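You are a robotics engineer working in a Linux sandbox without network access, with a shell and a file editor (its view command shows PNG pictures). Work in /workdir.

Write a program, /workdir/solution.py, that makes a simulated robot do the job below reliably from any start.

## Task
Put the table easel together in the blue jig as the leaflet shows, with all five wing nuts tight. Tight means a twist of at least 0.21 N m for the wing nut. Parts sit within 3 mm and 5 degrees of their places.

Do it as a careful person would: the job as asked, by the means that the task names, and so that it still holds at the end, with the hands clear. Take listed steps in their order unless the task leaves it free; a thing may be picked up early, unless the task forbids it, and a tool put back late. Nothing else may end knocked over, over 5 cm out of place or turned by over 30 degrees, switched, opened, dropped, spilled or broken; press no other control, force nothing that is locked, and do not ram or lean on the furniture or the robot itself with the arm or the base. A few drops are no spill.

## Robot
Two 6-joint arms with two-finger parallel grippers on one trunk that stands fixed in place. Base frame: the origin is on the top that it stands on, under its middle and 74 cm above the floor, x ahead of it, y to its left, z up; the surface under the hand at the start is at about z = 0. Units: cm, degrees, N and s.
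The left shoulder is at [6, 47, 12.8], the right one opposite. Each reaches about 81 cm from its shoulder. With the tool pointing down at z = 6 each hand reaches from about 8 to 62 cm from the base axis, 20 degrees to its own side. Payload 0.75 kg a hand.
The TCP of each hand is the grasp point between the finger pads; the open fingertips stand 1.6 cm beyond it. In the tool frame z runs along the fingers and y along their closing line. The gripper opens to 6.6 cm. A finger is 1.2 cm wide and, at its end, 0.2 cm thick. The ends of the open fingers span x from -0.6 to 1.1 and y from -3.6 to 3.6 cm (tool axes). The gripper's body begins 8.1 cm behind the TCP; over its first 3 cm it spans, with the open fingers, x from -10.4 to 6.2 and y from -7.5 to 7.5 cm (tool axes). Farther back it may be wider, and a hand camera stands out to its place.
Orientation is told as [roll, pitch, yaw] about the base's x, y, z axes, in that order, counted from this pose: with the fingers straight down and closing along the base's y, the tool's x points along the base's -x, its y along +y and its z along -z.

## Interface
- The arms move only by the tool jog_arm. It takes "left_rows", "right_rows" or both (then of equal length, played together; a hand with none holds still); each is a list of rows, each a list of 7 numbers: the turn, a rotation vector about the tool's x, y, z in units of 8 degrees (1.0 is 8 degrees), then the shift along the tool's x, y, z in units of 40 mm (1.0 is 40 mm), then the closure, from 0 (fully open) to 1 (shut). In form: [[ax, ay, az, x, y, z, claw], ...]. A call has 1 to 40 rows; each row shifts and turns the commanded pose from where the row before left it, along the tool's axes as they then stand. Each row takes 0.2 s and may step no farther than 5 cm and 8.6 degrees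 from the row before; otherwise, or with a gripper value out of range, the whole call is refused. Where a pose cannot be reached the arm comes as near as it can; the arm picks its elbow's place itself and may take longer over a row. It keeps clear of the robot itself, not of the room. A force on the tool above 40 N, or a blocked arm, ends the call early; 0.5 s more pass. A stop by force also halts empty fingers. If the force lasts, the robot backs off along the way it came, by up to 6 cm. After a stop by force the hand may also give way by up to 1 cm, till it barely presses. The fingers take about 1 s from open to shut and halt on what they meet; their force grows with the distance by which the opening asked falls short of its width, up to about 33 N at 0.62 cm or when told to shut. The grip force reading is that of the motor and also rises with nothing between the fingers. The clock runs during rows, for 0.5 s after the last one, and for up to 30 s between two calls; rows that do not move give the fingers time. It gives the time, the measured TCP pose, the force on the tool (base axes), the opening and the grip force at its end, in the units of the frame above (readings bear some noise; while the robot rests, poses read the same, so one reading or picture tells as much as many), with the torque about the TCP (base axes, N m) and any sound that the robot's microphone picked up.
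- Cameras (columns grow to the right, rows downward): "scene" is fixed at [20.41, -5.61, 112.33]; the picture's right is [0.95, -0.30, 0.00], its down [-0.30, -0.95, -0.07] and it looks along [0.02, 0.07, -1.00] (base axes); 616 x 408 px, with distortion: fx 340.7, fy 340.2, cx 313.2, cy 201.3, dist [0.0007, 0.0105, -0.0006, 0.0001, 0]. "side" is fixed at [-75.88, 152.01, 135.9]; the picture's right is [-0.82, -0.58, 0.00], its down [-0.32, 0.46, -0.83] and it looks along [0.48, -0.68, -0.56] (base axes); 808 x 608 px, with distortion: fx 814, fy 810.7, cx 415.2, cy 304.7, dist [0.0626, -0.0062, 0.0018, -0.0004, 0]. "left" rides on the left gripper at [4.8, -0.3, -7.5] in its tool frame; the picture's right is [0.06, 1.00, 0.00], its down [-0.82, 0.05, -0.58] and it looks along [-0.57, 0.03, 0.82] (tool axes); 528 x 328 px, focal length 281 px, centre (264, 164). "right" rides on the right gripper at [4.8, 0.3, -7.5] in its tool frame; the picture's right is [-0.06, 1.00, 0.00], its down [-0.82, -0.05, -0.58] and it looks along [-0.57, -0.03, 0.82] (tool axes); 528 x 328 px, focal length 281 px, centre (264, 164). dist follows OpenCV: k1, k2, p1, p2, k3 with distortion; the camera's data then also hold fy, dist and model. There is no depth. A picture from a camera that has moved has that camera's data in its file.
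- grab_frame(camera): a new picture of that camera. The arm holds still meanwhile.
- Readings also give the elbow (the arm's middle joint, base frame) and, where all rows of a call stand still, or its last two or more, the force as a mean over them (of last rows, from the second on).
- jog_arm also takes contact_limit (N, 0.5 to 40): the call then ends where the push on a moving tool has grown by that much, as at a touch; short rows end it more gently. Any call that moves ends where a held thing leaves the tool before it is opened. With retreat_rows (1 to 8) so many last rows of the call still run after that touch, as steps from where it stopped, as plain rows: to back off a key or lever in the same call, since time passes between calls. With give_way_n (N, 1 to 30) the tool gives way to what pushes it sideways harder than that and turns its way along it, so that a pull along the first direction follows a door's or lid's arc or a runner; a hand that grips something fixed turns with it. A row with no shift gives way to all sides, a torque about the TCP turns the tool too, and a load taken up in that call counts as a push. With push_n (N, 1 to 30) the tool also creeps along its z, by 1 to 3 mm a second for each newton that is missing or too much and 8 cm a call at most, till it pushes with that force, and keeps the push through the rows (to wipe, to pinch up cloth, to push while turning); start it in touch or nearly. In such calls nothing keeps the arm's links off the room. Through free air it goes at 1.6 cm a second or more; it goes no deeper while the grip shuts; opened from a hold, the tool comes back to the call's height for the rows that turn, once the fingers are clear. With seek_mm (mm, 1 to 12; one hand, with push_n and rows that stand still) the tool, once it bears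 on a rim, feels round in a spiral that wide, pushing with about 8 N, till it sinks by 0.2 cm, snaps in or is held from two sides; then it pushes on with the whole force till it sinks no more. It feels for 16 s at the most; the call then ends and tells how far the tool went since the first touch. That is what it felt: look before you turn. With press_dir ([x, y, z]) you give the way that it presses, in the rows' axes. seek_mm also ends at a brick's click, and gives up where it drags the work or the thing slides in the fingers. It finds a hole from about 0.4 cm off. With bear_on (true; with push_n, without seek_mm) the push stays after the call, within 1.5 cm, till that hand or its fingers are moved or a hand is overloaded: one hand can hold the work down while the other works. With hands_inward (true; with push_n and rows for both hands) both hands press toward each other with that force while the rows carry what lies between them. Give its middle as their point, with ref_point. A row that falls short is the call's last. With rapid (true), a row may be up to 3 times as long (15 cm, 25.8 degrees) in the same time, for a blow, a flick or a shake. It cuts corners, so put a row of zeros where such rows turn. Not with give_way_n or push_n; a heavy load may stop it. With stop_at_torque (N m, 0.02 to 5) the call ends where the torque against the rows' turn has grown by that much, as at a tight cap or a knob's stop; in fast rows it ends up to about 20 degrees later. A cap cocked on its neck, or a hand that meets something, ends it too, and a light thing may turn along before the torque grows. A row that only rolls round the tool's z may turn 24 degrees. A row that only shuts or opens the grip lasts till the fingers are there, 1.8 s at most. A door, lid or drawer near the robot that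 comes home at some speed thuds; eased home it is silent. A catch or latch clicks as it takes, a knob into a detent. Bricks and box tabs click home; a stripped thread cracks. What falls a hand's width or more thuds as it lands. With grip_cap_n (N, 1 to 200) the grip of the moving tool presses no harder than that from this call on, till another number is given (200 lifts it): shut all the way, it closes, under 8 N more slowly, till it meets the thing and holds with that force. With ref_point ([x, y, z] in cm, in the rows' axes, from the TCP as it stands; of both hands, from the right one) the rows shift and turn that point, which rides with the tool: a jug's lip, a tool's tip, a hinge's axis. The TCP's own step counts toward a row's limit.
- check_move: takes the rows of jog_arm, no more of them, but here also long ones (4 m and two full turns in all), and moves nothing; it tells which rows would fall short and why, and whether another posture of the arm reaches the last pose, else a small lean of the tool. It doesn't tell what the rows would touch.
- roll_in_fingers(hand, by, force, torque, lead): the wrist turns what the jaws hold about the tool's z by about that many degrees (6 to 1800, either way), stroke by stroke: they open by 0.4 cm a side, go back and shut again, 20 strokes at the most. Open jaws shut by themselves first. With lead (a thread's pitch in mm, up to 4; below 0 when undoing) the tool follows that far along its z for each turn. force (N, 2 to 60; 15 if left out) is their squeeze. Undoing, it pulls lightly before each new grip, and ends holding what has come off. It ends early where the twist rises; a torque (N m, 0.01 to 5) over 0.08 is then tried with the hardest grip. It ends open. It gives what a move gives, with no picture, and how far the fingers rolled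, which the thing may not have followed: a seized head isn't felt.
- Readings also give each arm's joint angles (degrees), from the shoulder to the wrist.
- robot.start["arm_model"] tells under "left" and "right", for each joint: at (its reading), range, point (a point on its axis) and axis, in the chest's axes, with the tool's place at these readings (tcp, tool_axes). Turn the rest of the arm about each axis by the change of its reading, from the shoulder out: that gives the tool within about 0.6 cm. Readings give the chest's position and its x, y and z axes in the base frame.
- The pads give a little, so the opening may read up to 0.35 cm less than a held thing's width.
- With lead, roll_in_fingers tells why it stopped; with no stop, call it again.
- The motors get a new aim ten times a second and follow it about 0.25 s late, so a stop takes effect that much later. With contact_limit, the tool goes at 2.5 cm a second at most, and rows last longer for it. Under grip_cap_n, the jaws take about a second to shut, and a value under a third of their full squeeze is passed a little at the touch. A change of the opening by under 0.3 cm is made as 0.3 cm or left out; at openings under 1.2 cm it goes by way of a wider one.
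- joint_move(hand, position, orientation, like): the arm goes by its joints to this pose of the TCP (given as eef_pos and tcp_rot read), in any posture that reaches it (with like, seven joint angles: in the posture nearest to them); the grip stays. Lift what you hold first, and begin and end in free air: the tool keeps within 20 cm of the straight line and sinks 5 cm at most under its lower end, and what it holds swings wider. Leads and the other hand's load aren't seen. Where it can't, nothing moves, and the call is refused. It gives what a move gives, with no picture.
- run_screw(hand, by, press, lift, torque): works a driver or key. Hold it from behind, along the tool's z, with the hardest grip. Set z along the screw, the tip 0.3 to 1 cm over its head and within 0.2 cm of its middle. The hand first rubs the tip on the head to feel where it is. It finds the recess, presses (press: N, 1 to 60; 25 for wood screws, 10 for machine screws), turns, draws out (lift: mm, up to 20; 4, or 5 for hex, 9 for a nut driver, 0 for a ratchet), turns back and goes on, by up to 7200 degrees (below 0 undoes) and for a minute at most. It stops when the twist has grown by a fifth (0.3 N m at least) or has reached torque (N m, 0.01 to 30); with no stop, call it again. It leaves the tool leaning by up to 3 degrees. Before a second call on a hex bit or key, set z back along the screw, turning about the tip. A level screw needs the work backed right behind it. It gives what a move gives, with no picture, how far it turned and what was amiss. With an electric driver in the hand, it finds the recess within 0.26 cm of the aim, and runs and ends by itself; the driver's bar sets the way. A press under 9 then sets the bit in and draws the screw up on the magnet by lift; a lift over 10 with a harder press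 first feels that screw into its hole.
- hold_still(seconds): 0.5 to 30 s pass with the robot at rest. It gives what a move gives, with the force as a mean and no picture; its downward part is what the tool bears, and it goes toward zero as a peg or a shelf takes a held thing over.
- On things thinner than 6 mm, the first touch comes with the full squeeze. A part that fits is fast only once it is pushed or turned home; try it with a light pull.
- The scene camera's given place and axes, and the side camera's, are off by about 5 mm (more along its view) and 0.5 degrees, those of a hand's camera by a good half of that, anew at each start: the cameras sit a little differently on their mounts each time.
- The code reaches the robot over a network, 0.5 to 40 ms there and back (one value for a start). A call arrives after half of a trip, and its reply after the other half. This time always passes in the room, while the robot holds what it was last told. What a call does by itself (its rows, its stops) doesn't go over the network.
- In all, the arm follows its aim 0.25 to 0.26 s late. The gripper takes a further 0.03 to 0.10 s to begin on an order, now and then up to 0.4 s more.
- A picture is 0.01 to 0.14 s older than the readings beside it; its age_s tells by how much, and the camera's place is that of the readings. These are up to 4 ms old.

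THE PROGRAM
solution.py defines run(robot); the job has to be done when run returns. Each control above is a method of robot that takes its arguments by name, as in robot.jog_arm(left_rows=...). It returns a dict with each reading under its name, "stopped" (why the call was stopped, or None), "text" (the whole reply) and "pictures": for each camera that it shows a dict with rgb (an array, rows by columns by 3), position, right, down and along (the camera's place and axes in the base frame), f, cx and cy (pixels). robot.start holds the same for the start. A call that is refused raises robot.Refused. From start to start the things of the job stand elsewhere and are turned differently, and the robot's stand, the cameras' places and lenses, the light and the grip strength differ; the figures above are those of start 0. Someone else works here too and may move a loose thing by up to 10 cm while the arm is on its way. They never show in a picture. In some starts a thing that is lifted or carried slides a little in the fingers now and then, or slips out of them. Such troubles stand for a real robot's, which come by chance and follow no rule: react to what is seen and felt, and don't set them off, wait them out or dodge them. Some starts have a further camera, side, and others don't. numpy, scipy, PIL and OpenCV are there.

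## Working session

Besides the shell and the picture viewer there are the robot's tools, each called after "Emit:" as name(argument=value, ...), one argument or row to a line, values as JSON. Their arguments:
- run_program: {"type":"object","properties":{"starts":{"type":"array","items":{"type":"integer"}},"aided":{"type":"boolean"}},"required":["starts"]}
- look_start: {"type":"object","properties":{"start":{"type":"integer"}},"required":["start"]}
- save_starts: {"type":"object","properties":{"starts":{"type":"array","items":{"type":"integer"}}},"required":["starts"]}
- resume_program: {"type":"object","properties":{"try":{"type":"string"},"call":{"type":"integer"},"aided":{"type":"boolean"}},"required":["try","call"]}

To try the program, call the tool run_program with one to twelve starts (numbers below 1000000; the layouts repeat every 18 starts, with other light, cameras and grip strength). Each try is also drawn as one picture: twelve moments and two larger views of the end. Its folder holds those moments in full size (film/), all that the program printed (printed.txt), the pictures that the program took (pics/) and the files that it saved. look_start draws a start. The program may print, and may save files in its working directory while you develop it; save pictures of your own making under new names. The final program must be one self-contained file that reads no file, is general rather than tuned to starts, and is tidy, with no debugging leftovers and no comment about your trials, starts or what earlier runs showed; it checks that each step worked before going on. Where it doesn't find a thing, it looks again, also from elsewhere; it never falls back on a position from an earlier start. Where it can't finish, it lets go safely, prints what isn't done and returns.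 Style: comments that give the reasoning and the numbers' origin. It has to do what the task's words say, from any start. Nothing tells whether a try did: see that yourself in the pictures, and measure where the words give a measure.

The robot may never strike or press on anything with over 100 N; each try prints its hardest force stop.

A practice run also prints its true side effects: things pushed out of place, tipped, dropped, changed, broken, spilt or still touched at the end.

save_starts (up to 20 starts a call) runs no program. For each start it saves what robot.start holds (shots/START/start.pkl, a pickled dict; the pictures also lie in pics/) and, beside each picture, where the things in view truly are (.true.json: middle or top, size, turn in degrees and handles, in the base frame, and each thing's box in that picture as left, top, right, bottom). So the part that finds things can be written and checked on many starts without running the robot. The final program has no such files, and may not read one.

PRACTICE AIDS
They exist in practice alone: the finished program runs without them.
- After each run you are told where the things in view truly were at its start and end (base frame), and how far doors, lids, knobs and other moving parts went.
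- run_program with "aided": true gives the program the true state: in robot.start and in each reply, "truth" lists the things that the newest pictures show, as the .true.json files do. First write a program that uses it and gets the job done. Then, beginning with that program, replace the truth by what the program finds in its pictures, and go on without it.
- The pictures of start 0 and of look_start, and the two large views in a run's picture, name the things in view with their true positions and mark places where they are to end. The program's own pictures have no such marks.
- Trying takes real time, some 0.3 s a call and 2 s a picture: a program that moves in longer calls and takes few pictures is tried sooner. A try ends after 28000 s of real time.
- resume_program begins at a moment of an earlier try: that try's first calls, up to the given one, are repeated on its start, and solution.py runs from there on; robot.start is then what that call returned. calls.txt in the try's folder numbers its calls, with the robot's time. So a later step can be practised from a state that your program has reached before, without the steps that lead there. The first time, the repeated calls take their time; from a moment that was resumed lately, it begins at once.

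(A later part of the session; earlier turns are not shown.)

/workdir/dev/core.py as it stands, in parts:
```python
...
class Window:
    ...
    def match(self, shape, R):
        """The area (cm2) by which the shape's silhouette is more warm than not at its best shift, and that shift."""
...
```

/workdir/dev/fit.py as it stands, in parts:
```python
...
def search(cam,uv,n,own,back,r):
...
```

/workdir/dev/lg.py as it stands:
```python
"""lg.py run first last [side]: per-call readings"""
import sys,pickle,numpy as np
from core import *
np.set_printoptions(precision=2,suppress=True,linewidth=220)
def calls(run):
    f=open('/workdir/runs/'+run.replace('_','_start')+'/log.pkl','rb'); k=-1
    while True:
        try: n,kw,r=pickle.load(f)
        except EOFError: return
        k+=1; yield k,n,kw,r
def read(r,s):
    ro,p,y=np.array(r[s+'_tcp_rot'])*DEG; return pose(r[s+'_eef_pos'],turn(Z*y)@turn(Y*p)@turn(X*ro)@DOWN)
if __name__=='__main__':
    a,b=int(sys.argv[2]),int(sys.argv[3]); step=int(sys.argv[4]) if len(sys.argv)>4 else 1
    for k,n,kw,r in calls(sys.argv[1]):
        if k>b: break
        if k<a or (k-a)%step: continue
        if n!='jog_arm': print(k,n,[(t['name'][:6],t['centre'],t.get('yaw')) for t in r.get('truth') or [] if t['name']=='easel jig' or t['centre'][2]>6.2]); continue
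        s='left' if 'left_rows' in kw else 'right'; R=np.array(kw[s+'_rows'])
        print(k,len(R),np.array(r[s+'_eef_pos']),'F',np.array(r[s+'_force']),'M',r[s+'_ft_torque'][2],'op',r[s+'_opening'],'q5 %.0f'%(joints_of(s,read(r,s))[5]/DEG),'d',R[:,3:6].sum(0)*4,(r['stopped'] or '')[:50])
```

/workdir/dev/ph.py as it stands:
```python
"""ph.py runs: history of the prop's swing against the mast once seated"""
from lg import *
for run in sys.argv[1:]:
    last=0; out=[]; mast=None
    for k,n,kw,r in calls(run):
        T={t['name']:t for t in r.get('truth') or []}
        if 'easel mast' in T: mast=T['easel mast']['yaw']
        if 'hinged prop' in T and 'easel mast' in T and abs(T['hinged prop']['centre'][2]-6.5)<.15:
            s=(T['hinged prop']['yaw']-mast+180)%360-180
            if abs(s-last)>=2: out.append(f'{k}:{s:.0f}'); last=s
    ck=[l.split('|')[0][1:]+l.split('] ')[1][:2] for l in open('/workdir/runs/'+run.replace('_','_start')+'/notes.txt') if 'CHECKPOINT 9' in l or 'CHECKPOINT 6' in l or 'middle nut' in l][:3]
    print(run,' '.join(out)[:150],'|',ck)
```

```bash
cd /workdir/dev; cat lg5.py | head -20; python lg5.py 037_256 1217 1236 | cut -c1-210; echo; python lg5.py 037_260 1234 1243 | cut -c1-210; echo; python lg5.py 037_269 826 851 | cut -c1-210
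```

```text
"""lg5.py run first last: per-call readings with joints and texts"""
from lg import *
a,b=int(sys.argv[2]),int(sys.argv[3])
for k,n,kw,r in calls(sys.argv[1]):
    if k>b: break
    if k<a or n!='jog_arm': continue
    s='left' if 'left_rows' in kw else 'right'; R=np.array(kw[s+'_rows'])
    print(k,len(R),np.array(r[s+'_eef_pos']),np.array(r[s+'_tcp_rot']),'q',np.array(r[s+'_joint angles']),'mine',(joints_of(s,read(r,s))/DEG).round(0),'d',R[:,3:6].sum(0)*4,(r['stopped'] or '')[:50], r['text'][:int(sys.argv[4])].replace('\n',' ') if len(sys.argv)>4 else '')
1217 2 [27.08  8.14  8.16] [ -5.7  -4.  114.7] q [ 69.5  49.4   0.   40.3  -1.2  83.4 -45. ] mine [ 69.  49. -50.  -1.  83. -45.] d [0.01 0.02 0.96]  
1218 10 [26.76  8.25  8.09] [  3.    6.6 -94.4] q [ 69.8  48.9   0.   41.4  -1.1  82.5 164.4] mine [ 70.  49. -49.  -1.  83. 164.] d [0. 0. 0.]  
1220 12 [27.    8.23  8.91] [ -5.6  -4.2 114.5] q [ 69.5  49.6   0.   38.4  -1.   85.1 -44.8] mine [ 70.  49. -51.  -1.  85. -45.] d [ 0.22  0.03 -0.99]  
1221 2 [27.09  8.27  8.27] [ -5.8  -4.2 114.6] q [ 69.5  49.6   0.   39.6  -1.2  83.7 -44.8] mine [ 69.  49. -50.  -1.  84. -45.] d [0.07 0.06 0.96]  
1222 10 [27.03  8.19  7.89] [  2.9   6.4 -95. ] q [ 69.5  49.3   0.   41.   -1.   82.8 164.7] mine [ 70.  49. -49.  -1.  83. 165.] d [0. 0. 0.]  
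1223 12 [26.89  7.97  8.39] [ -5.2  -3.7 114.2] q [ 69.6  49.3   0.   40.   -1.2  84.5 -44.5] mine [ 70.  49. -50.  -1.  84. -44.] d [ 0.01  0.01 -0.96]  
1224 2 [26.96  8.23  8.06] [ -5.8  -4.1 114.9] q [ 69.6  49.3   0.   40.6  -1.2  83.1 -45. ] mine [ 70.  49. -49.  -1.  83. -45.] d [-0.02 -0.04  0.96]  
1225 10 [26.91  8.21  8.02] [  2.9   6.4 -94.7] q [ 69.6  49.3   0.   40.7  -1.1  83.1 164.5] mine [ 70.  49. -49.  -1.  83. 165.] d [0. 0. 0.]  
1226 12 [27.08  8.17  8.94] [ -5.7  -4.  114.4] q [ 69.5  49.5   0.   38.5  -1.3  85.1 -44.7] mine [ 70.  49. -51.  -1.  85. -45.] d [ 0.01  0.01 -0.96]  
1227 2 [26.99  8.26  7.87] [ -5.8  -4.2 114.9] q [ 69.6  49.5   0.   40.6  -1.2  82.9 -45. ] mine [ 70.  49. -49.  -1.  83. -45.] d [0.04 0.08 0.96]  
1228 10 [27.1   8.16  8.06] [  2.8   6.3 -94.9] q [ 69.4  49.5   0.   40.2  -1.   83.4 164.5] mine [ 69.  49. -50.  -1.  83. 165.] d [0. 0. 0.]  
1230 12 [27.45  8.97  8.67] [ -5.6  -3.9 114.3] q [ 69.5  53.9   0.   30.7  -1.3  88.7 -44.7] mine [ 69.  54. -59.  -1.  89. -45.] d [ 1.01  0.21 -0.77]  
1231 2 [26.99  9.35  8.32] [ -6.   -4.3 114.4] q [ 70.   53.9   0.   31.5  -1.3  87.5 -44.3] mine [ 70.  54. -58.  -1.  87. -44.] d [-0.05  0.06  0.96] stopped in row 2 (right hand): the held thing left 
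1232 11 [27.56  8.89  7.6 ] [  2.7   5.7 -94.8] q [ 69.2  54.1   0.   32.2  -1.1  87.3 164.1] mine [ 69.  54. -58.  -1.  87. 164.] d [ 0.25 -0.04  0.5 ]  
1233 12 [27.24  9.12  8.38] [ -5.5  -4.  114.7] q [ 69.6  54.1   0.   30.8  -1.1  88.4 -44.9] mine [ 70.  54. -59.  -1.  88. -45.] d [ 0.01  0.01 -0.96]  
1234 2 [28.    8.7   7.27] [ -5.6  -3.9 114.1] q [ 68.9  53.2   0.   34.6  -1.3  85.4 -45. ] mine [ 69.  53. -55.  -1.  85. -45.] d [0.04 0.   0.96]  
1235 10 [25.05 10.06  8.05] [  2.2   7.  -92.3] q [ 71.6  53.6   0.   32.4  -0.2  86.6 164. ] mine [ 72.  53. -57.  -0.  87. 164.] d [0. 0. 0.]  
1236 1 [24.64 10.14  8.02] [  2.    6.9 -92.5] q [ 72.   53.6   0.   32.5  -0.1  86.7 164.6] mine [ 72.  53. -57.  -0.  87. 165.] d [0. 0. 0.]  

1234 2 [21.52  8.3   8.93] [ -7.   -2.3 120.9] q [ 75.5  44.2   0.   48.6  -3.4  80.7 -44.9] mine [ 75.  44. -41.  -3.  81. -45.] d [-0.02  0.03  0.96]  
1235 10 [21.48  8.09  8.52] [  5.    4.9 -88.5] q [ 75.5  44.    0.   49.6  -3.5  80.2 164.6] mine [ 76.  44. -40.  -4.  80. 165.] d [0. 0. 0.]  
1237 12 [21.23  8.27  9.37] [ -6.9  -2.1 120.8] q [ 75.8  44.    0.   48.   -3.4  81.7 -44.7] mine [ 76.  44. -42.  -3.  82. -45.] d [ 0.02 -0.02 -0.95]  
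1238 2 [21.3   8.4   8.71] [ -7.3  -2.4 121.2] q [ 75.8  44.1   0.   49.2  -3.5  79.9 -44.9] mine [ 76.  44. -41.  -3.  80. -45.] d [ 0.08 -0.01  0.95]  
1239 10 [21.85  7.96  8.55] [  5.    4.9 -88.4] q [ 75.1  44.    0.   49.5  -3.4  80.3 164.1] mine [ 75.  44. -40.  -3.  80. 164.] d [0. 0. 0.]  
1240 12 [21.51  8.24  9.54] [ -7.   -2.2 120.4] q [ 75.5  44.    0.   47.7  -3.5  81.8 -44.5] mine [ 76.  44. -42.  -3.  82. -44.] d [ 0.02 -0.   -0.95]  
1241 2 [21.5   8.25  8.77] [ -7.   -2.2 120.9] q [ 75.5  44.    0.   49.1  -3.4  80.3 -44.9] mine [ 75.  44. -41.  -3.  80. -45.] d [0.01 0.09 0.95]  
1242 10 [19.53  8.83  8.48] [  4.5   5.8 -86.5] q [ 77.3  44.    0.   49.7  -2.8  79.4 164.3] mine [ 77.  44. -40.  -3.  79. 164.] d [0. 0. 0.]  
1243 1 [19.05  8.87  8.42] [  4.2   5.7 -87. ] q [ 77.7  44.    0.   49.7  -2.5  79.6 165.2] mine [ 78.  44. -40.  -3.  80. 165.] d [0. 0. 0.]  

826 10 [44.36 -7.29  7.7 ] [  -0.8    0.4 -118.5] q [ 45.7  44.3   0.   50.3   0.9  85.1 164. ] mine [ 46.  44. -40.   1.  85. 164.] d [0. 0. 0.]  
827 12 [44.39 -7.15  8.38] [ 0.2 -1.  90.8] q [ 45.8  44.3   0.   49.1   0.8  86.1 -45.1] mine [ 46.  44. -41.   1.  86. -45.] d [ 0.02  0.02 -0.73]  
828 2 [44.59 -7.31  7.68] [ 0.1 -1.1 91.2] q [ 45.5  44.3   0.   50.5   0.8  84.5 -45.8] mine [ 45.  44. -39.   1.  85. -46.] d [ 0.03 -0.02  0.75]  
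829 10 [44.49 -7.42  7.75] [  0.    0.8 -65.2] q [ 45.5  44.3   0.   50.3   0.8  85.1 110.6] mine [ 46.  44. -40.   1.  85. 111.] d [0. 0. 0.] stopped in row 9 (right hand): the torque grew by  
830 4 [44.45 -7.37  7.65] [  0.5   0.6 -70.3] q [ 45.7  43.9   0.   51.3   0.4  84.1 115.9] mine [ 46.  44. -39.   0.  84. 116.] d [ 0.08 -0.13 -0.31]  
831 3 [44.43 -7.37  7.65] [  0.4   0.7 -75.9] q [ 45.7  43.9   0.   51.3   0.5  84.1 121.5] mine [ 46.  44. -39.   0.  84. 122.] d [0. 0. 0.]  
832 3 [44.39 -7.38  7.67] [  0.4   0.9 -81.7] q [ 45.7  43.6   0.   51.7   0.5  83.8 127.4] mine [ 46.  43. -38.   0.  84. 127.] d [0. 0. 0.]  
833 3 [44.37 -7.38  7.69] [  0.2   1.  -87.7] q [ 45.7  43.6   0.   51.7   0.6  83.9 133.3] mine [ 46.  43. -38.   1.  84. 133.] d [0. 0. 0.]  
834 3 [44.35 -7.39  7.75] [  0.2   0.8 -93.8] q [ 45.8  43.6   0.   51.6   0.4  84.1 139.5] mine [ 46.  43. -38.   0.  84. 140.] d [0. 0. 0.]  
835 3 [44.33 -7.38  7.75] [  0.    0.9 -99.5] q [ 45.8  43.6   0.   51.6   0.6  84.1 145.2] mine [ 46.  43. -38.   1.  84. 145.] d [0. 0. 0.]  
836 1 [44.27 -7.32  7.75] [  -0.3    0.9 -117.4] q [ 45.8  43.6   0.   51.6   0.5  84.  163.1] mine [ 46.  43. -38.   1.  84. 163.] d [0. 0. 0.]  
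837 3 [44.27 -7.31  7.74] [  -0.4    0.9 -123.7] q [ 45.8  43.6   0.   51.6   0.6  84.  169.5] mine [ 46.  43. -38.   1.  84. 169.] d [0. 0. 0.]  
839 12 [44.17 -7.45  8.14] [ 0.3 -0.5 84.8] q [ 45.8  43.5   0.   51.    0.5  85.3 -39.1] mine [ 46.  43. -39.   1.  85. -39.] d [-0.06  0.08 -0.74]  
840 6 [44.31 -7.32  8.49] [ 0.  -0.9 84.6] q [ 45.8  43.5   0.   50.3   0.5  85.5 -38.9] mine [ 46.  43. -40.   1.  85. -39.] d [-0.06 -0.12  0.  ]  
841 2 [44.39 -7.22  8.15] [-0.3 -1.2 84.7] q [ 45.8  43.5   0.   51.    0.5  84.4 -39. ] mine [ 46.  43. -39.   1.  84. -39.] d [ 0.   -0.05  0.75]  
842 9 [44.53 -7.57  8.11] [ 0.2 -0.7 49.3] q [45.6 43.5  0.  51.   0.3 84.8 -3.8] mine [ 46.  43. -39.   0.  85.  -4.] d [0. 0. 0.] stopped in row 4 (right hand): the torque grew by  
843 4 [44.54 -7.55  8.11] [ 0.5 -0.7 44.8] q [45.5 43.5  0.  51.   0.5 84.8  0.6] mine [ 45.  43. -39.   0.  85.   1.] d [-0.1   0.06  0.07]  
844 3 [44.52 -7.56  8.08] [ 0.6 -0.6 39. ] q [45.5 43.5  0.  51.1  0.5 84.8  6.4] mine [ 45.  43. -39.   1.  85.   6.] d [0. 0. 0.]  
845 3 [44.5  -7.55  8.08] [ 0.6 -0.5 32.7] q [45.5 43.5  0.  51.   0.5 84.8 12.7] mine [ 46.  43. -39.   0.  85.  13.] d [0. 0. 0.]  
846 3 [44.48 -7.52  8.08] [ 0.7 -0.6 27.1] q [45.6 43.5  0.  51.1  0.5 84.7 18.4] mine [ 46.  43. -39.   0.  85.  18.] d [0. 0. 0.]  
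847 3 [44.43 -7.42  7.99] [ 0.8 -0.4 20.1] q [45.6 43.7  0.  50.9  0.6 84.7 25.4] mine [ 46.  44. -39.   1.  85.  25.] d [0. 0. 0.]  
848 3 [44.33 -7.32  7.93] [ 0.8 -0.4 13.7] q [45.8 43.7  0.  51.1  0.5 84.5 32. ] mine [ 46.  44. -39.   0.  84.  32.] d [0. 0. 0.]  
849 6 [43.49 -6.56  7.93] [  0.9   0.7 -26.8] q [46.8 43.7  0.  51.1  1.  84.6 73.5] mine [ 47.  44. -39.   1.  85.  74.] d [0. 0. 0.] stopped in row 3 (right hand): the held thing left 
850 5 [42.95 -6.01  7.97] [  -1.     1.1 -116.6] q [ 47.5  43.6   0.   51.1   1.3  84.5 164. ] mine [ 48.  44. -39.   1.  84. 164.] d [-1.34 -0.32 -0.13]  
851 1 [42.86 -6.11  8.01] [  -1.1    0.8 -117.3] q [ 47.5  43.6   0.   51.1   1.3  84.8 164.6] mine [ 48.  43. -39.   1.  85. 165.] d [0. 0. 0.]  
```

```bash
cd /workdir/dev; cat lg6.py lg7.py | head -40; python lg.py 037_269 828 851 | cut -c1-130; python lg.py 037_256 1217 1236 | cut -c1-130; python lg.py 037_260 1237 1243 | cut -c1-130; python lg.py 037_269 1144 1154 | cut -c1-130
```

```text
"""lg6.py run name first last: truth history"""
from lg import *
last=None
for k,n,kw,r in calls(sys.argv[1]):
    if not int(sys.argv[3])<=k<=int(sys.argv[4]): continue
    t=[(t['centre'],t.get('yaw'),t.get('tilt'),{a:b for a,b in t.items() if a not in('name','centre','yaw','tilt','size','box','handles','top','seen_in')} if k<0 else '') for t in r.get('truth') or [] if t['name'] in sys.argv[2].split(',')]
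    if t and t!=last: print(k,t); last=t
"""lg7.py run kind: truth at each 'lowered'"""
from lg import *
import re
NM={'ledge':'picture ledge','head rail':'head rail','leg':'easel leg','mast':'easel mast','prop':'hinged prop','nut':'wing nut','washer':'thick washer'}
for run,kind in zip(sys.argv[1::2],sys.argv[2::2]):
    ev={int(re.match(r'\[(\d+)',l)[1]):l for l in open('/workdir/runs/'+run.replace('_','_start')+'/notes.txt') if f'lowered {kind} ' in l}
    print('==',run,kind)
    for k,n,kw,r in calls(run):
        if k in ev:
            s='left' if 'left_rows' in kw else 'right'; p=np.array(r[s+'_eef_pos'])
            T=sorted([t for t in r['truth'] if t['name']==NM[kind]],key=lambda t:norm(np.array(t['centre'])-p))[:1]
            J=[t for t in r['truth'] if t['name']=='easel jig']
            print(k,s[0],[(t['centre'],t['yaw'],t['tilt']) for t in T],[(t['centre'][:2],t['yaw']) for t in J],re.search(r'short.*? force',ev[k])[0][:-6])
828 2 [44.59 -7.31  7.68] F [11.5 11.9  3.3] M 0.03 op 1.56 q5 -46 d [ 0.03 -0.02  0.75] 
829 10 [44.49 -7.42  7.75] F [-6.3 -6.7 -3.6] M 0.0 op 1.42 q5 111 d [0. 0. 0.] stopped in row 9 (right hand): the torque grew by 
830 4 [44.45 -7.37  7.65] F [12.6 11.   1.1] M 0.1 op 1.46 q5 116 d [ 0.08 -0.13 -0.31] 
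831 3 [44.43 -7.37  7.65] F [ 8.   8.2 -0.3] M 0.11 op 1.5 q5 122 d [0. 0. 0.] 
832 3 [44.39 -7.38  7.67] F [-0.8 -1.7  0.2] M 0.11 op 1.52 q5 127 d [0. 0. 0.] 
833 3 [44.37 -7.38  7.69] F [-2.2 -4.1  0.2] M 0.13 op 1.52 q5 133 d [0. 0. 0.] 
834 3 [44.35 -7.39  7.75] F [-5.7 -6.3 -1.1] M 0.12 op 1.54 q5 140 d [0. 0. 0.] 
835 3 [44.33 -7.38  7.75] F [-3.6 -3.7  0.3] M 0.17 op 1.54 q5 145 d [0. 0. 0.] 
836 1 [44.27 -7.32  7.75] F [-2.5 -2.2  0.1] M 0.18 op 1.64 q5 163 d [0. 0. 0.] 
837 3 [44.27 -7.31  7.74] F [-5.4 -6.7  0.3] M 0.21 op 1.64 q5 169 d [0. 0. 0.] 
838 grab_frame [('hinged', [43.5, -1.6, 6.5], -90.0), ('thick ', [44.5, -1.6, 6.6], 164.0), ('wing n', [44.5, -7.6, 7.1], 96.0), (
839 12 [44.17 -7.45  8.14] F [5.4 7.3 0. ] M 0.0 op 4.42 q5 -39 d [-0.06  0.08 -0.74] 
840 6 [44.31 -7.32  8.49] F [-4.3 -3.4 -1.7] M -0.03 op 4.42 q5 -39 d [-0.06 -0.12  0.  ] 
841 2 [44.39 -7.22  8.15] F [5.  4.8 3. ] M -0.02 op 1.52 q5 -39 d [ 0.   -0.05  0.75] 
842 9 [44.53 -7.57  8.11] F [1.9 1.  2.5] M 0.01 op 1.74 q5 -4 d [0. 0. 0.] stopped in row 4 (right hand): the torque grew by 
843 4 [44.54 -7.55  8.11] F [-10.4 -11.8   0.7] M 0.22 op 1.8 q5 1 d [-0.1   0.06  0.07] 
844 3 [44.52 -7.56  8.08] F [-0.6 -3.2  5.3] M 0.26 op 1.88 q5 6 d [0. 0. 0.] 
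845 3 [44.5  -7.55  8.08] F [ -9.3 -11.   -1.3] M 0.25 op 1.94 q5 13 d [0. 0. 0.] 
846 3 [44.48 -7.52  8.08] F [1.6 0.2 5.7] M 0.29 op 1.96 q5 18 d [0. 0. 0.] 
847 3 [44.43 -7.42  7.99] F [8.  6.5 6.3] M 0.11 op 1.64 q5 25 d [0. 0. 0.] 
848 3 [44.33 -7.32  7.93] F [6.7 6.9 4.9] M 0.05 op 1.68 q5 32 d [0. 0. 0.] 
849 6 [43.49 -6.56  7.93] F [5.6 6.1 4.3] M -0.05 op 1.42 q5 74 d [0. 0. 0.] stopped in row 3 (right hand): the held thing left
850 5 [42.95 -6.01  7.97] F [-7.2 -2.5 -2.4] M 0.06 op 1.44 q5 164 d [-1.34 -0.32 -0.13] 
851 1 [42.86 -6.11  8.01] F [-6.1  0.8  1.2] M 0.02 op 2.46 q5 165 d [0. 0. 0.] 
1217 2 [27.08  8.14  8.16] F [-0.4 -1.6  2.2] M 0.03 op 1.52 q5 -45 d [0.01 0.02 0.96] 
1218 10 [26.76  8.25  8.09] F [ 3.  10.7  9.5] M 0.04 op 1.52 q5 164 d [0. 0. 0.] 
1219 grab_frame [('hinged', [43.8, -1.2, 6.5], -93.0), ('thick ', [44.9, -1.1, 6.5], -6.0), ('wing n', [26.7, -10.0, 7.0], -44.0),
1220 12 [27.    8.23  8.91] F [2.6 7.2 3. ] M -0.04 op 4.41 q5 -45 d [ 0.22  0.03 -0.99] 
1221 2 [27.09  8.27  8.27] F [2.2 6.6 4.2] M 0.01 op 1.52 q5 -45 d [0.07 0.06 0.96] 
1222 10 [27.03  8.19  7.89] F [ -4.5 -11.2  -2.1] M 0.0 op 1.52 q5 165 d [0. 0. 0.] 
1223 12 [26.89  7.97  8.39] F [ -5.  -12.5  -2.8] M 0.02 op 4.41 q5 -44 d [ 0.01  0.01 -0.96] 
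1224 2 [26.96  8.23  8.06] F [-1.1 -1.2  1.9] M -0.01 op 1.52 q5 -45 d [-0.02 -0.04  0.96] 
1225 10 [26.91  8.21  8.02] F [-3.4 -8.9  0.4] M 0.01 op 1.52 q5 165 d [0. 0. 0.] 
1226 12 [27.08  8.17  8.94] F [0.3 2.5 1.8] M -0.03 op 4.41 q5 -45 d [ 0.01  0.01 -0.96] 
1227 2 [26.99  8.26  7.87] F [ 4.8 18.3  9.1] M -0.04 op 1.6 q5 -45 d [0.04 0.08 0.96] 
1228 10 [27.1   8.16  8.06] F [-1.5 -4.4  0.2] M 0.07 op 1.52 q5 165 d [0. 0. 0.] 
1229 grab_frame [('hinged', [43.8, -0.9, 6.5], -94.0), ('thick ', [44.8, -0.9, 6.5], -7.0), ('wing n', [26.4, -9.4, 7.0], -45.0), 
1230 12 [27.45  8.97  8.67] F [-1.6 -4.5  0. ] M -0.03 op 4.41 q5 -45 d [ 1.01  0.21 -0.77] 
1231 2 [26.99  9.35  8.32] F [ -7.7 -23.   -5. ] M -0.05 op 1.33 q5 -44 d [-0.05  0.06  0.96] stopped in row 2 (right hand): the h
1232 11 [27.56  8.89  7.6 ] F [2.4 0.9 2.7] M 0.08 op 1.48 q5 164 d [ 0.25 -0.04  0.5 ] 
1233 12 [27.24  9.12  8.38] F [-1.8 -6.2 -3.2] M 0.0 op 4.41 q5 -45 d [ 0.01  0.01 -0.96] 
1234 2 [28.    8.7   7.27] F [ 1.6 -0.9 -2. ] M 0.01 op 1.52 q5 -45 d [0.04 0.   0.96] 
1235 10 [25.05 10.06  8.05] F [ -8.2 -15.3  -2.2] M 0.1 op 1.44 q5 164 d [0. 0. 0.] 
1236 1 [24.64 10.14  8.02] F [ 0.5 16.4  9.3] M -0.05 op 2.5 q5 165 d [0. 0. 0.] 
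1237 12 [21.23  8.27  9.37] F [ 0.1 -1.3  0.4] M 0.01 op 4.43 q5 -45 d [ 0.02 -0.02 -0.95] 
1238 2 [21.3   8.4   8.71] F [0.4 4.3 3.3] M 0.03 op 1.52 q5 -45 d [ 0.08 -0.01  0.95] 
1239 10 [21.85  7.96  8.55] F [0.9 0.4 7.7] M 0.07 op 1.55 q5 164 d [0. 0. 0.] 
1240 12 [21.51  8.24  9.54] F [-0.4 -1.3  0.7] M 0.0 op 4.37 q5 -44 d [ 0.02 -0.   -0.95] 
1241 2 [21.5   8.25  8.77] F [1.4 5.3 3. ] M 0.02 op 1.46 q5 -45 d [0.01 0.09 0.95] 
1242 10 [19.53  8.83  8.48] F [-4.8 -0.6  0.8] M 0.05 op 1.43 q5 164 d [0. 0. 0.] 
1243 1 [19.05  8.87  8.42] F [-2.1 13.5  5.5] M 0.01 op 2.54 q5 165 d [0. 0. 0.] 
1144 4 [46.13 -1.14  9.32] F [ 0.6  1.5 -3.5] M 0.03 op 4.36 q5 46 d [ 0.19 -0.08 -0.68] 
1145 2 [46.41 -0.88  9.44] F [5.8 6.9 2.4] M -0.05 op 1.46 q5 46 d [-0.01  0.02  1.2 ] 
1146 6 [46.91 -1.32  9.45] F [ -9.5 -10.9  -3. ] M 0.05 op 1.24 q5 96 d [0. 0. 0.] stopped in row 5 (right hand): the torque grew 
1147 4 [46.95 -1.34  9.31] F [-3.8 -8.6  0.3] M -0.01 op 1.44 q5 101 d [ 0.65 -0.29  0.59] 
1148 3 [47.   -1.35  9.26] F [10.1  8.9  7.2] M 0.0 op 1.48 q5 107 d [0. 0. 0.] 
1149 3 [47.01 -1.31  9.24] F [11.4 10.5  9.6] M 0.04 op 1.52 q5 113 d [0. 0. 0.] 
1150 3 [47.03 -1.34  9.24] F [3.8 2.  5.1] M 0.03 op 1.52 q5 119 d [0. 0. 0.] 
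1151 3 [47.04 -1.36  9.22] F [12.  10.3  9. ] M 0.04 op 1.52 q5 125 d [0. 0. 0.] 
1152 3 [47.06 -1.38  9.21] F [10.7 11.5  9.5] M 0.04 op 1.52 q5 131 d [0. 0. 0.] 
1153 2 [47.07 -1.4   9.18] F [11.7 10.7  9.4] M 0.01 op 1.44 q5 164 d [0. 0. 0.] 
1154 1 [47.15 -1.52  9.49] F [-11.  -13.1  -2.3] M 0.01 op 2.68 q5 164 d [0. 0. 0.] 
```

```bash
cd /workdir; grep -n "NUT_BODY\|WING_TIP\|^WASHER\|^TIP\|^BLADE\|^FINGERTIP\|^LOWER_BLADE\|^MID_BLADE" src/20_shapes.py src/10_space.py | cut -c1-220; grep -n "def nut_shape" -A14 src/20_shapes.py; cat > dev/t63.py <<'EOF'
from lg import *
import re,glob
for d in sorted(glob.glob('/workdir/runs/%s_*'%sys.argv[1])):
    run=sys.argv[1]+'_'+d.split('start')[-1]
    L=open(d+'/notes.txt').read().split('\n'); ev={}
    for l in L:
        if ' stroke ' in l: ev[int(re.match(r'\[(\d+)',l)[1])]=(int(re.search(r'k=(\d+)',l)[1]),float(re.search(r'off=(\S+)',l)[1].split(',')[2]),re.search(r'seen=(\S+)',l)[1])
    C={k:(n,kw,r) for k,n,kw,r in calls(run) if any(k-j in ev for j in (0,1,2))}
    out=[];cur=None
    for k,(i,off,seen) in ev.items():
        n,kw,r=C[k]; s='left' if 'left_rows' in kw else 'right'
        z=[C[k+j][2][s+'_eef_pos'][2] for j in (0,1,2)]
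        if i==0: cur=[]; out.append((s[0],k,seen,cur))
        cur.append((-off,z[1]-z[0]-off,z[2]-z[0]-off))
    for s,k,seen,cur in out:
        c=np.array(cur); e=c[-4:]
        print(run[4:],s,k,seen[:-5].ljust(12),len(c),'swing %.2f closed %.2f end %.2f'%tuple(e.mean(0)),'sd %.2f %.2f'%tuple(c[len(c)//3:,1:].std(0)),'first',c[0,2].round(2))
EOF
cd dev; python t63.py 037
```

```text
src/20_shapes.py:118:NUT_BODY, WING_TIP = 0.68, (1.6, 1.22)      # the body's height and radius; a wing's outermost point
src/20_shapes.py:119:WASHER, WASHER_RADIUS = 0.3, 0.9
src/20_shapes.py:123:    wing = [(0.43, 0.79), (0.72, 0.15), (1.45, 0.7), WING_TIP, (1.48, 1.75), (0.93, 1.76)]
src/20_shapes.py:124:    solids = [Solid(disc(0, 0, NUT_BODY, 20) + disc(0, NUT_BODY, NUT_BODY, 20), BRASS, 0.2)]
src/20_shapes.py:126:    return Shape(solids, through(0, NUT_BODY, 0.23))
src/20_shapes.py:130:TIP, TIP_X = 1.67, 0.33              # a fingertip's edge lies this far along the tool's z; its middle, along x
src/20_shapes.py:131:FINGERTIP = box((TIP_X - 0.48, TIP_X + 0.48), (0.01, 0.25), (TIP,))
src/20_shapes.py:132:MID_BLADE = box((-1.95, 1.79), (0.51, 2.44), (-3.27,))
src/20_shapes.py:133:BLADE = FINGERTIP + box((2.04,), (0.6, 3.0), (-4.5,)) + box((-2.95, 1.0), (0.78, 3.6), (-6,))
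src/20_shapes.py:146:LOWER_BLADE = lower_blade()
122:def nut_shape():
123-    wing = [(0.43, 0.79), (0.72, 0.15), (1.45, 0.7), WING_TIP, (1.48, 1.75), (0.93, 1.76)]
124-    solids = [Solid(disc(0, 0, NUT_BODY, 20) + disc(0, NUT_BODY, NUT_BODY, 20), BRASS, 0.2)]
125-    solids += [Solid([(s * x, y, z) for x, z in wing for y in (-0.12, 0.12)], BRASS, 0.2) for s in (1, -1)]
126-    return Shape(solids, through(0, NUT_BODY, 0.23))
127-
128-
129-# One finger in the tool frame, its y counted from the pad: a tapering blade and a round knuckle.
130-TIP, TIP_X = 1.67, 0.33              # a fingertip's edge lies this far along the tool's z; its middle, along x
131-FINGERTIP = box((TIP_X - 0.48, TIP_X + 0.48), (0.01, 0.25), (TIP,))
132-MID_BLADE = box((-1.95, 1.79), (0.51, 2.44), (-3.27,))
133-BLADE = FINGERTIP + box((2.04,), (0.6, 3.0), (-4.5,)) + box((-2.95, 1.0), (0.78, 3.6), (-6,))
134-KNUCKLE = [(x, y, z) for y in (0.65, 2.6) for x, z in
135-           ((1.9, -3.9), (2.4, -4.3), (2.6, -4.8), (2.6, -5.4), (2.3, -5.8), (1.5, -6.6), (1.0, -4.3), (0, -7))]
136-
254 r 776 25.98,-15.74 12 swing 0.24 closed 0.01 end -0.10 sd 0.08 0.03 first -0.02
254 r 922 43.96,-12.44 13 swing 0.47 closed 0.07 end -0.11 sd 0.09 0.04 first -0.26
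254 r 1104 43.82,-6.51  13 swing 0.61 closed -0.10 end -0.12 sd 0.24 0.09 first 0.04
254 r 1255 25.91,2.56   12 swing 0.38 closed 0.01 end -0.08 sd 0.16 0.05 first -0.03
254 r 1396 43.81,-0.67  13 swing 0.81 closed 0.46 end 0.34 sd 0.26 0.16 first 0.64
255 r 749 26.16,-15.80 12 swing 0.11 closed -0.17 end -0.22 sd 0.07 0.03 first -0.15
255 r 891 44.08,-12.40 12 swing 0.32 closed -0.06 end -0.18 sd 0.19 0.11 first -0.09
255 r 1029 43.94,-6.52  13 swing 0.51 closed -0.03 end -0.24 sd 0.16 0.06 first -0.22
255 r 1260 26.00,2.61   12 swing 0.69 closed 0.44 end 0.08 sd 0.10 0.05 first 0.18
255 r 1478 43.84,-0.69  13 swing 0.51 closed 0.22 end 0.15 sd 0.19 0.18 first 0.49
256 r 750 26.33,-10.75 12 swing 0.59 closed 0.37 end 0.25 sd 0.12 0.09 first 0.23
256 r 884 44.32,-7.34  13 swing 0.57 closed 0.12 end -0.04 sd 0.37 0.20 first -0.02
256 r 1033 44.06,-1.69  13 swing 0.92 closed -0.18 end -0.23 sd 0.42 0.25 first -0.22
256 r 1179 26.57,7.71   17 swing 0.75 closed 0.03 end 0.09 sd 0.33 0.23 first -0.19
256 l 1275 27.66,10.70  1 swing 0.40 closed 0.31 end 0.37 sd 0.00 0.00 first 0.37
256 l 1496 45.16,5.74   13 swing 0.76 closed 0.35 end 0.14 sd 0.28 0.19 first 0.09
258 r 719 21.73,-10.46 12 swing 0.36 closed 0.22 end 0.04 sd 0.06 0.03 first 0.03
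258 r 862 39.68,-6.81  12 swing 0.54 closed -0.01 end -0.12 sd 0.17 0.08 first -0.05
258 r 1044 39.69,-0.73  13 swing 0.85 closed 0.34 end 0.09 sd 0.38 0.21 first -0.28
258 r 1192 21.76,8.27   13 swing 0.98 closed 0.18 end 0.03 sd 0.25 0.16 first -0.34
258 l 1376 39.62,5.25   13 swing 0.33 closed 0.03 end -0.16 sd 0.08 0.11 first 0.06
259 r 1571 25.40,-15.34 12 swing 0.11 closed 0.04 end -0.11 sd 0.03 0.04 first -0.09
259 r 1714 43.37,-11.85 12 swing 0.36 closed 0.12 end -0.07 sd 0.14 0.14 first 0.16
259 r 1854 43.34,-5.95  13 swing 0.76 closed -0.14 end -0.16 sd 0.31 0.25 first 0.25
259 r 2028 25.71,3.55   12 swing 0.56 closed 0.29 end -0.13 sd 0.17 0.10 first 0.05
259 r 2169 43.63,0.86   13 swing 0.88 closed 0.23 end 0.20 sd 0.27 0.13 first 0.01
260 r 707 21.32,-10.83 12 swing 0.34 closed 0.22 end 0.02 sd 0.07 0.04 first -0.01
260 r 895 39.31,-7.57  12 swing 0.46 closed 0.22 end -0.00 sd 0.07 0.08 first 0.54
260 r 1039 39.62,-1.02  13 swing 0.54 closed -0.01 end -0.20 sd 0.10 0.11 first -0.71
260 r 1195 21.44,7.76   14 swing 1.03 closed 0.51 end 0.23 sd 0.08 0.09 first 0.1
260 l 1282 22.15,9.84   1 swing 0.23 closed 0.24 end 0.09 sd 0.00 0.00 first 0.09
260 l 1514 39.96,5.63   13 swing 0.43 closed 0.11 end -0.02 sd 0.15 0.11 first 0.01
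261 r 793 16.00,-15.09 13 swing 0.01 closed -0.13 end -0.26 sd 0.08 0.08 first -0.28
261 r 991 33.77,-11.28 12 swing 0.40 closed 0.26 end 0.07 sd 0.05 0.03 first 0.21
261 r 1135 33.67,-5.13  12 swing 0.34 closed 0.30 end 0.11 sd 0.06 0.04 first 0.03
261 r 1325 15.49,3.73   12 swing 0.54 closed 0.29 end 0.12 sd 0.05 0.02 first 0.35
261 r 1503 33.61,1.07   13 swing 0.65 closed 0.49 end 0.15 sd 0.15 0.19 first 0.54
263 r 706 21.98,-11.14 12 swing 0.47 closed 0.26 end 0.09 sd 0.10 0.04 first 0.09
263 r 847 39.92,-7.86  13 swing 0.45 closed -0.12 end -0.15 sd 0.18 0.06 first 0.06
263 r 998 39.89,-1.99  13 swing 0.72 closed 0.32 end 0.12 sd 0.28 0.28 first -0.68
263 l 1162 21.89,7.34   13 swing 0.59 closed 0.49 end 0.35 sd 0.07 0.08 first 0.04
263 l 1349 39.91,3.95   13 swing 0.36 closed -0.05 end -0.13 sd 0.16 0.14 first 0.02
265 r 694 25.63,-10.20 12 swing 0.11 closed 0.03 end -0.09 sd 0.06 0.03 first -0.01
265 r 832 43.46,-6.51  13 swing 0.33 closed -0.12 end -0.16 sd 0.16 0.07 first 0.19
265 r 981 43.19,-0.70  13 swing 0.72 closed 0.44 end 0.03 sd 0.14 0.26 first 0.01
265 r 1150 25.28,8.22   13 swing 0.74 closed 0.16 end -0.12 sd 0.20 0.12 first -0.63
265 l 1339 43.34,5.71   13 swing 0.54 closed -0.18 end -0.29 sd 0.16 0.09 first 0.08
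267 r 723 27.31,-10.53 12 swing 0.20 closed 0.07 end -0.08 sd 0.05 0.04 first -0.15
267 r 902 45.18,-7.10  13 swing 0.31 closed 0.03 end -0.26 sd 0.12 0.09 first 0.04
267 r 1045 45.15,-1.31  13 swing 0.98 closed 0.52 end 0.34 sd 0.20 0.28 first -0.24
267 r 1265 27.32,7.89   13 swing 0.86 closed 0.42 end 0.29 sd 0.10 0.12 first -0.25
267 l 1572 45.39,5.24   13 swing 1.16 closed 0.41 end 0.37 sd 0.25 0.10 first 0.69
269 r 681 25.97,-10.66 12 swing 0.33 closed 0.20 end -0.00 sd 0.05 0.03 first 0.05
269 r 790 43.88,-7.42  13 swing 0.37 closed -0.19 end -0.26 sd 0.21 0.16 first -0.22
269 r 882 44.48,-6.85  2 swing 1.01 closed 0.47 end 0.52 sd 0.03 0.09 first 0.43
269 r 1007 44.22,-0.75  13 swing 1.02 closed 0.51 end 0.29 sd 0.28 0.07 first 0.25
269 l 1088 44.88,0.58   1 swing 0.42 closed 0.29 end -0.14 sd 0.00 0.00 first -0.14
269 r 1144 45.78,-1.21  1 swing 0.54 closed 0.66 end 0.67 sd 0.00 0.00 first 0.67
269 r 1182 45.68,-1.31  1 swing 0.47 closed 0.11 end 0.20 sd 0.00 0.00 first 0.2
269 r 1216 45.67,-1.30  1 swing 0.57 closed 0.17 end 0.67 sd 0.00 0.00 first 0.67
269 r 1269 45.67,-1.30  1 swing 0.24 closed 0.42 end 0.40 sd 0.00 0.00 first 0.4
269 r 1335 27.84,7.93   13 swing 0.79 closed 0.01 end -0.08 sd 0.27 0.18 first 0.17
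269 l 1576 45.82,4.83   13 swing 0.57 closed 0.12 end -0.07 sd 0.30 0.21 first 0.02
270 r 743 22.28,-10.86 12 swing 0.15 closed 0.03 end -0.14 sd 0.07 0.03 first -0.28
270 r 999 40.23,-7.67  12 swing 0.06 closed 0.01 end -0.21 sd 0.12 0.07 first -0.01
270 r 1185 40.24,-1.63  13 swing 0.65 closed 0.13 end -0.13 sd 0.18 0.11 first -0.59
270 r 1294 22.40,7.57   13 swing 1.06 closed 0.47 end 0.34 sd 0.32 0.18 first -0.56
270 r 1532 40.26,4.20   15 swing 0.36 closed 0.33 end 0.04 sd 0.23 0.21 first -0.04
```

```bash
cd /workdir/dev; python ph.py 037_269 037_256 037_258 037_255 | cut -c1-400; sed -n '/\[1007|/,/\[1068|/p' ../runs/037_start269/notes.txt | cut -c1-150; python lg6.py 037_269 "hinged prop,easel mast" 1000 1070 | cut -c1-140; python lg.py 037_269 1030 1058 | cut -c1-130
```

```text
037_269 1052:7 1183:5 1248:0 | ['524CH', '904CH', '1153TR']
037_256 742:-2 | ['505CH', '942CH']
037_258 1184:-2 | ['530CH', '911CH']
037_255  | ['599CH', '940CH']
[1007|1330s] settle k=1 off=0.04,0.21,0.03 lead=-0.01,0.20,0.02
[1007|1330s] stroke k=0 off=0.08,0.24,-0.22 lead=-0.01,0.20,0.02 seen=44.22,-0.75,8.39 start=44.57 tr=[45.1,-0.7,8.2]y-1.0t0
[1011|1336s] stroke k=1 off=0.03,0.05,-1.06 lead=-0.06,0.16,0.01 seen=44.25,-0.68,8.45 start=-45.00 tr=[45.1,-0.7,8.2]y-86.0t0
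[1014|1344s] stroke k=2 off=0.16,0.16,-0.95 lead=-0.05,0.18,0.02 seen=44.25,-0.68,8.45 start=-45.00 tr=[45.1,-0.6,8.1]y105.0t0
[1018|1351s] stroke k=3 off=0.19,0.05,-1.29 lead=-0.05,0.13,0.01 seen=44.32,-0.58,8.44 start=-45.00 tr=[45.2,-0.6,8.1]y-73.0t0
[1022|1360s] settle k=1 off=0.05,-0.09,-0.00 lead=0.07,0.10,0.02
[1022|1360s] stroke k=4 off=0.18,0.02,-0.92 lead=0.07,0.10,0.02 seen=44.32,-0.58,8.44 start=-45.00 tr=[45.2,-0.5,8.0]y101.0t0
[1025|1368s] stroke k=5 off=-0.05,0.12,-0.89 lead=0.00,0.11,0.01 seen=44.32,-0.58,8.44 start=-45.00 tr=[45.2,-0.5,8.0]y-89.0t0
[1028|1371s] JIG SLID #109 r=0.83 n=159 by=0.28,0.27,0.00,0.00,0.00,0.44
[1029|1375s] stroke k=6 off=0.17,0.13,-1.08 lead=0.01,0.10,0.01 seen=44.38,-0.55,8.45 start=-45.00 tr=[45.2,-0.5,7.9]y106.0t0
[1032|1382s] stroke k=7 off=0.08,0.14,-1.01 lead=-0.02,0.11,0.01 seen=44.38,-0.55,8.45 start=-45.00 tr=[45.3,-0.4,7.9]y-83.0t0
[1035|1389s] stroke k=8 off=0.22,0.12,-0.40 lead=0.04,0.14,0.02 seen=44.38,-0.55,8.45 start=-45.00 tr=[45.3,-0.3,7.8]y101.0t0
[1038|1394s] JIG SLID #110 r=0.74 n=185 by=0.52,0.63,0.00,0.00,0.00,1.31
[1040|1399s] settle k=1 off=-0.10,0.23,0.02 lead=-0.10,0.28,0.02
[1040|1399s] stroke k=9 off=-0.05,0.27,-0.28 lead=-0.10,0.28,0.02 seen=44.89,0.27,8.52 start=-45.00 tr=[45.8,0.3,7.8]y-34.0t0
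[1044|1408s] settle k=1 off=-0.04,-0.22,-0.04 lead=-0.13,0.09,-0.01
[1044|1408s] stroke k=10 off=0.15,-0.04,-1.41 lead=-0.13,0.09,-0.01 seen=44.89,0.27,8.52 start=-45.00 tr=[45.8,0.4,7.7]y102.0t0
[1048|1417s] settle k=1 off=-0.05,-0.11,-0.02 lead=-0.09,-0.04,-0.02
[1048|1417s] stroke k=11 off=0.15,0.07,-1.43 lead=-0.09,-0.04,-0.02 seen=44.89,0.27,8.52 start=-45.00 tr=[45.8,0.4,7.7]y-75.0t0
[1053|1427s] settle k=1 off=0.02,0.05,0.01 lead=0.02,0.04,0.01
[1053|1427s] stroke k=12 off=0.16,0.18,-0.94 lead=0.02,0.04,0.01 seen=44.90,0.22,8.41 start=-45.00 tr=[45.7,0.3,7.6]y95.0t0
[1057|1432s] tight k=12 M=0.46 off=-0.10,0.09,-0.40 op=1.62 lean=10.88
[1064|1443s] measured nut #112 score=0.80 gap=0.01,0.04,0.04,-0.42,0.06,6.32 second=#111 tr=[45.8,0.3,7.6]y9.0t0
[1068|1450s] measured prop #114 score=0.88 gap=-0.04,-0.01,0.02,-0.13,0.15,6.13 second=#113 tr=None
1000 [([38.9, -0.9, 5.6], -88.0, 0, ''), ([44.0, -0.7, 6.5], -88.0, 0, '')]
1001 [([38.9, -0.9, 5.5], -88.0, 0, ''), ([44.0, -0.7, 6.5], -88.0, 0, '')]
1003 [([38.9, -0.9, 5.6], -88.0, 0, ''), ([44.0, -0.7, 6.5], -88.0, 0, '')]
1013 [([38.9, -0.8, 5.5], -88.0, 0, ''), ([44.0, -0.6, 6.5], -88.0, 0, '')]
1014 [([38.9, -0.8, 5.6], -88.0, 0, ''), ([44.0, -0.7, 6.5], -88.0, 0, '')]
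1016 [([39.0, -0.8, 5.5], -88.0, 0, ''), ([44.1, -0.6, 6.5], -88.0, 0, '')]
1018 [([39.0, -0.8, 5.6], -88.0, 0, ''), ([44.1, -0.6, 6.5], -88.0, 0, '')]
1027 [([39.0, -0.7, 5.5], -88.0, 0, ''), ([44.1, -0.5, 6.5], -88.0, 0, '')]
1029 [([39.0, -0.7, 5.6], -88.0, 0, ''), ([44.1, -0.5, 6.5], -88.0, 0, '')]
1031 [([39.1, -0.7, 5.6], -88.0, 0, ''), ([44.2, -0.5, 6.5], -88.0, 0, '')]
1034 [([39.1, -0.6, 5.6], -88.0, 0, ''), ([44.2, -0.4, 6.5], -88.0, 0, '')]
1037 [([39.6, -0.1, 5.6], -87.0, 0, ''), ([44.6, 0.2, 6.5], -86.0, 0, '')]
1041 [([39.6, -0.1, 5.6], -87.0, 0, ''), ([44.7, 0.2, 6.5], -86.0, 0, '')]
1042 [([39.6, -0.1, 5.6], -86.0, 0, ''), ([44.7, 0.2, 6.5], -86.0, 0, '')]
1043 [([39.6, -0.1, 5.6], -86.0, 0, ''), ([44.6, 0.2, 6.5], -86.0, 0, '')]
1046 [([39.6, -0.1, 5.6], -87.0, 0, ''), ([44.6, 0.2, 6.5], -87.0, 0, '')]
1050 [([39.5, -0.1, 5.6], -86.0, 0, ''), ([44.6, 0.2, 6.5], -87.0, 0, '')]
1052 [([39.5, -0.1, 5.6], -87.0, 0, ''), ([44.6, 0.1, 6.5], -80.0, 0, '')]
1055 [([39.5, -0.1, 5.5], -87.0, 0, ''), ([44.7, 0.1, 6.5], -81.0, 0, '')]
1056 [([39.6, -0.1, 5.5], -87.0, 0, ''), ([44.7, 0.1, 6.5], -80.0, 0, '')]
1030 2 [44.94 -0.22  9.62] F [3.1 4.4 5. ] M -0.01 op 1.52 q5 -44 d [0.01 0.03 1.13] 
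1031 10 [44.87 -0.31  9.31] F [-6.5 -8.4 -1.3] M 0.05 op 1.42 q5 166 d [0. 0. 0.] 
1032 12 [44.85 -0.44  9.94] F [4.6 4.9 2.2] M -0.02 op 4.42 q5 -44 d [ 0.02  0.02 -1.11] 
1033 2 [44.98 -0.17  9.8 ] F [2.4 1.6 4.3] M 0.01 op 1.52 q5 -44 d [0.   0.06 1.13] 
1034 10 [44.89 -0.18  9.33] F [-11.9 -15.6  -3.5] M 0.06 op 1.52 q5 165 d [0. 0. 0.] 
1035 12 [44.71 -0.42  9.3 ] F [-2.  -2.4 -3. ] M 0.04 op 4.4 q5 -44 d [ 0.02  0.02 -1.11] 
1036 2 [44.92 -0.17  9.11] F [4.  5.7 3.1] M -0.04 op 1.5 q5 -44 d [-0.01 -0.03  1.13] 
1037 10 [44.6  -0.05  9.16] F [-15.2 -15.9  -3.4] M 0.01 op 1.48 q5 165 d [0. 0. 0.] 
1038 grab_frame [('hinged', [44.6, 0.2, 6.5], -86.0), ('thick ', [45.7, 0.3, 6.5], 166.0), ('wing n', [45.8, 0.3, 7.8], -34.0), ('
1039 12 [45.6   0.28  9.73] F [7.  9.2 1.9] M 0.01 op 4.38 q5 -44 d [ 0.95  0.15 -0.98] 
1040 6 [45.49  0.25  9.22] F [13.2 15.3  1.1] M 0.0 op 4.38 q5 -44 d [-0.08  0.09  0.  ] 
1041 2 [45.54  0.61  8.93] F [4.5 4.7 1.8] M 0.04 op 1.54 q5 -44 d [-0.09  0.06  1.13] 
1042 10 [45.31  0.54  9.22] F [-4.3 -5.6 -2.9] M 0.08 op 1.54 q5 165 d [0. 0. 0.] 
1043 12 [45.24  0.57 10.57] F [2.7 3.3 1.8] M 0.0 op 4.4 q5 -44 d [-0.01  0.01 -1.11] 
1044 6 [45.29  0.56 10.34] F [ -9.6 -12.2  -3.2] M -0.01 op 4.4 q5 -44 d [0.08 0.   0.  ] 
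1045 2 [45.34  0.65  9.59] F [-2.3 -3.2  0.8] M 0.01 op 1.52 q5 -44 d [0.1  0.06 1.13] 
1046 10 [45.23  0.67  9.22] F [-12.3 -15.1  -3.3] M 0.1 op 1.6 q5 166 d [0. 0. 0.] 
1047 12 [45.1   0.55 10.31] F [2.5 4.  1.9] M -0.06 op 4.38 q5 -44 d [ 0.02  0.02 -1.11] 
1048 6 [45.29  0.45 10.33] F [-7.  -8.7 -2.7] M 0.02 op 4.38 q5 -44 d [ 0.09 -0.05  0.  ] 
1049 2 [45.44  0.55  9.53] F [2.3 4.2 4.1] M -0.03 op 1.48 q5 -44 d [0.05 0.06 1.13] 
1050 10 [45.35  0.47  9.11] F [ -9.9 -12.8  -3.2] M 0.04 op 1.32 q5 166 d [0. 0. 0.] 
1051 grab_frame [('hinged', [44.6, 0.2, 6.5], -87.0), ('thick ', [45.7, 0.3, 6.6], 166.0), ('wing n', [45.7, 0.3, 7.6], 95.0), ('w
1052 12 [45.15  0.26  9.14] F [13.8 16.3  1.9] M -0.04 op 4.42 q5 -44 d [-0.04  0.04 -1.02] 
1053 6 [45.29  0.29  9.72] F [-5.8 -8.  -3. ] M -0.02 op 4.42 q5 -44 d [-0.05 -0.1   0.  ] 
1054 2 [45.51  0.52  9.56] F [-5.3 -6.1  0.8] M 0.0 op 1.52 q5 -44 d [-0.01  0.02  1.13] 
1055 10 [45.54  0.35  9.16] F [ 9.4 12.2  3.5] M -0.01 op 1.44 q5 77 d [0. 0. 0.] stopped in row 7 (right hand): the torque grew b
1056 4 [45.59  0.39  9.18] F [-2.1 -3.4  2.6] M 0.27 op 1.52 q5 82 d [0.18 0.03 0.38] 
1057 3 [45.54  0.38  9.17] F [2.3 0.6 6.3] M 0.42 op 1.62 q5 86 d [0. 0. 0.] 
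1058 1 [45.65  0.45  8.91] F [11.4 14.7  3.4] M -0.03 op 1.42 q5 77 d [0. 0. 0.] stopped in row 1 (right hand): the held thing lef
```

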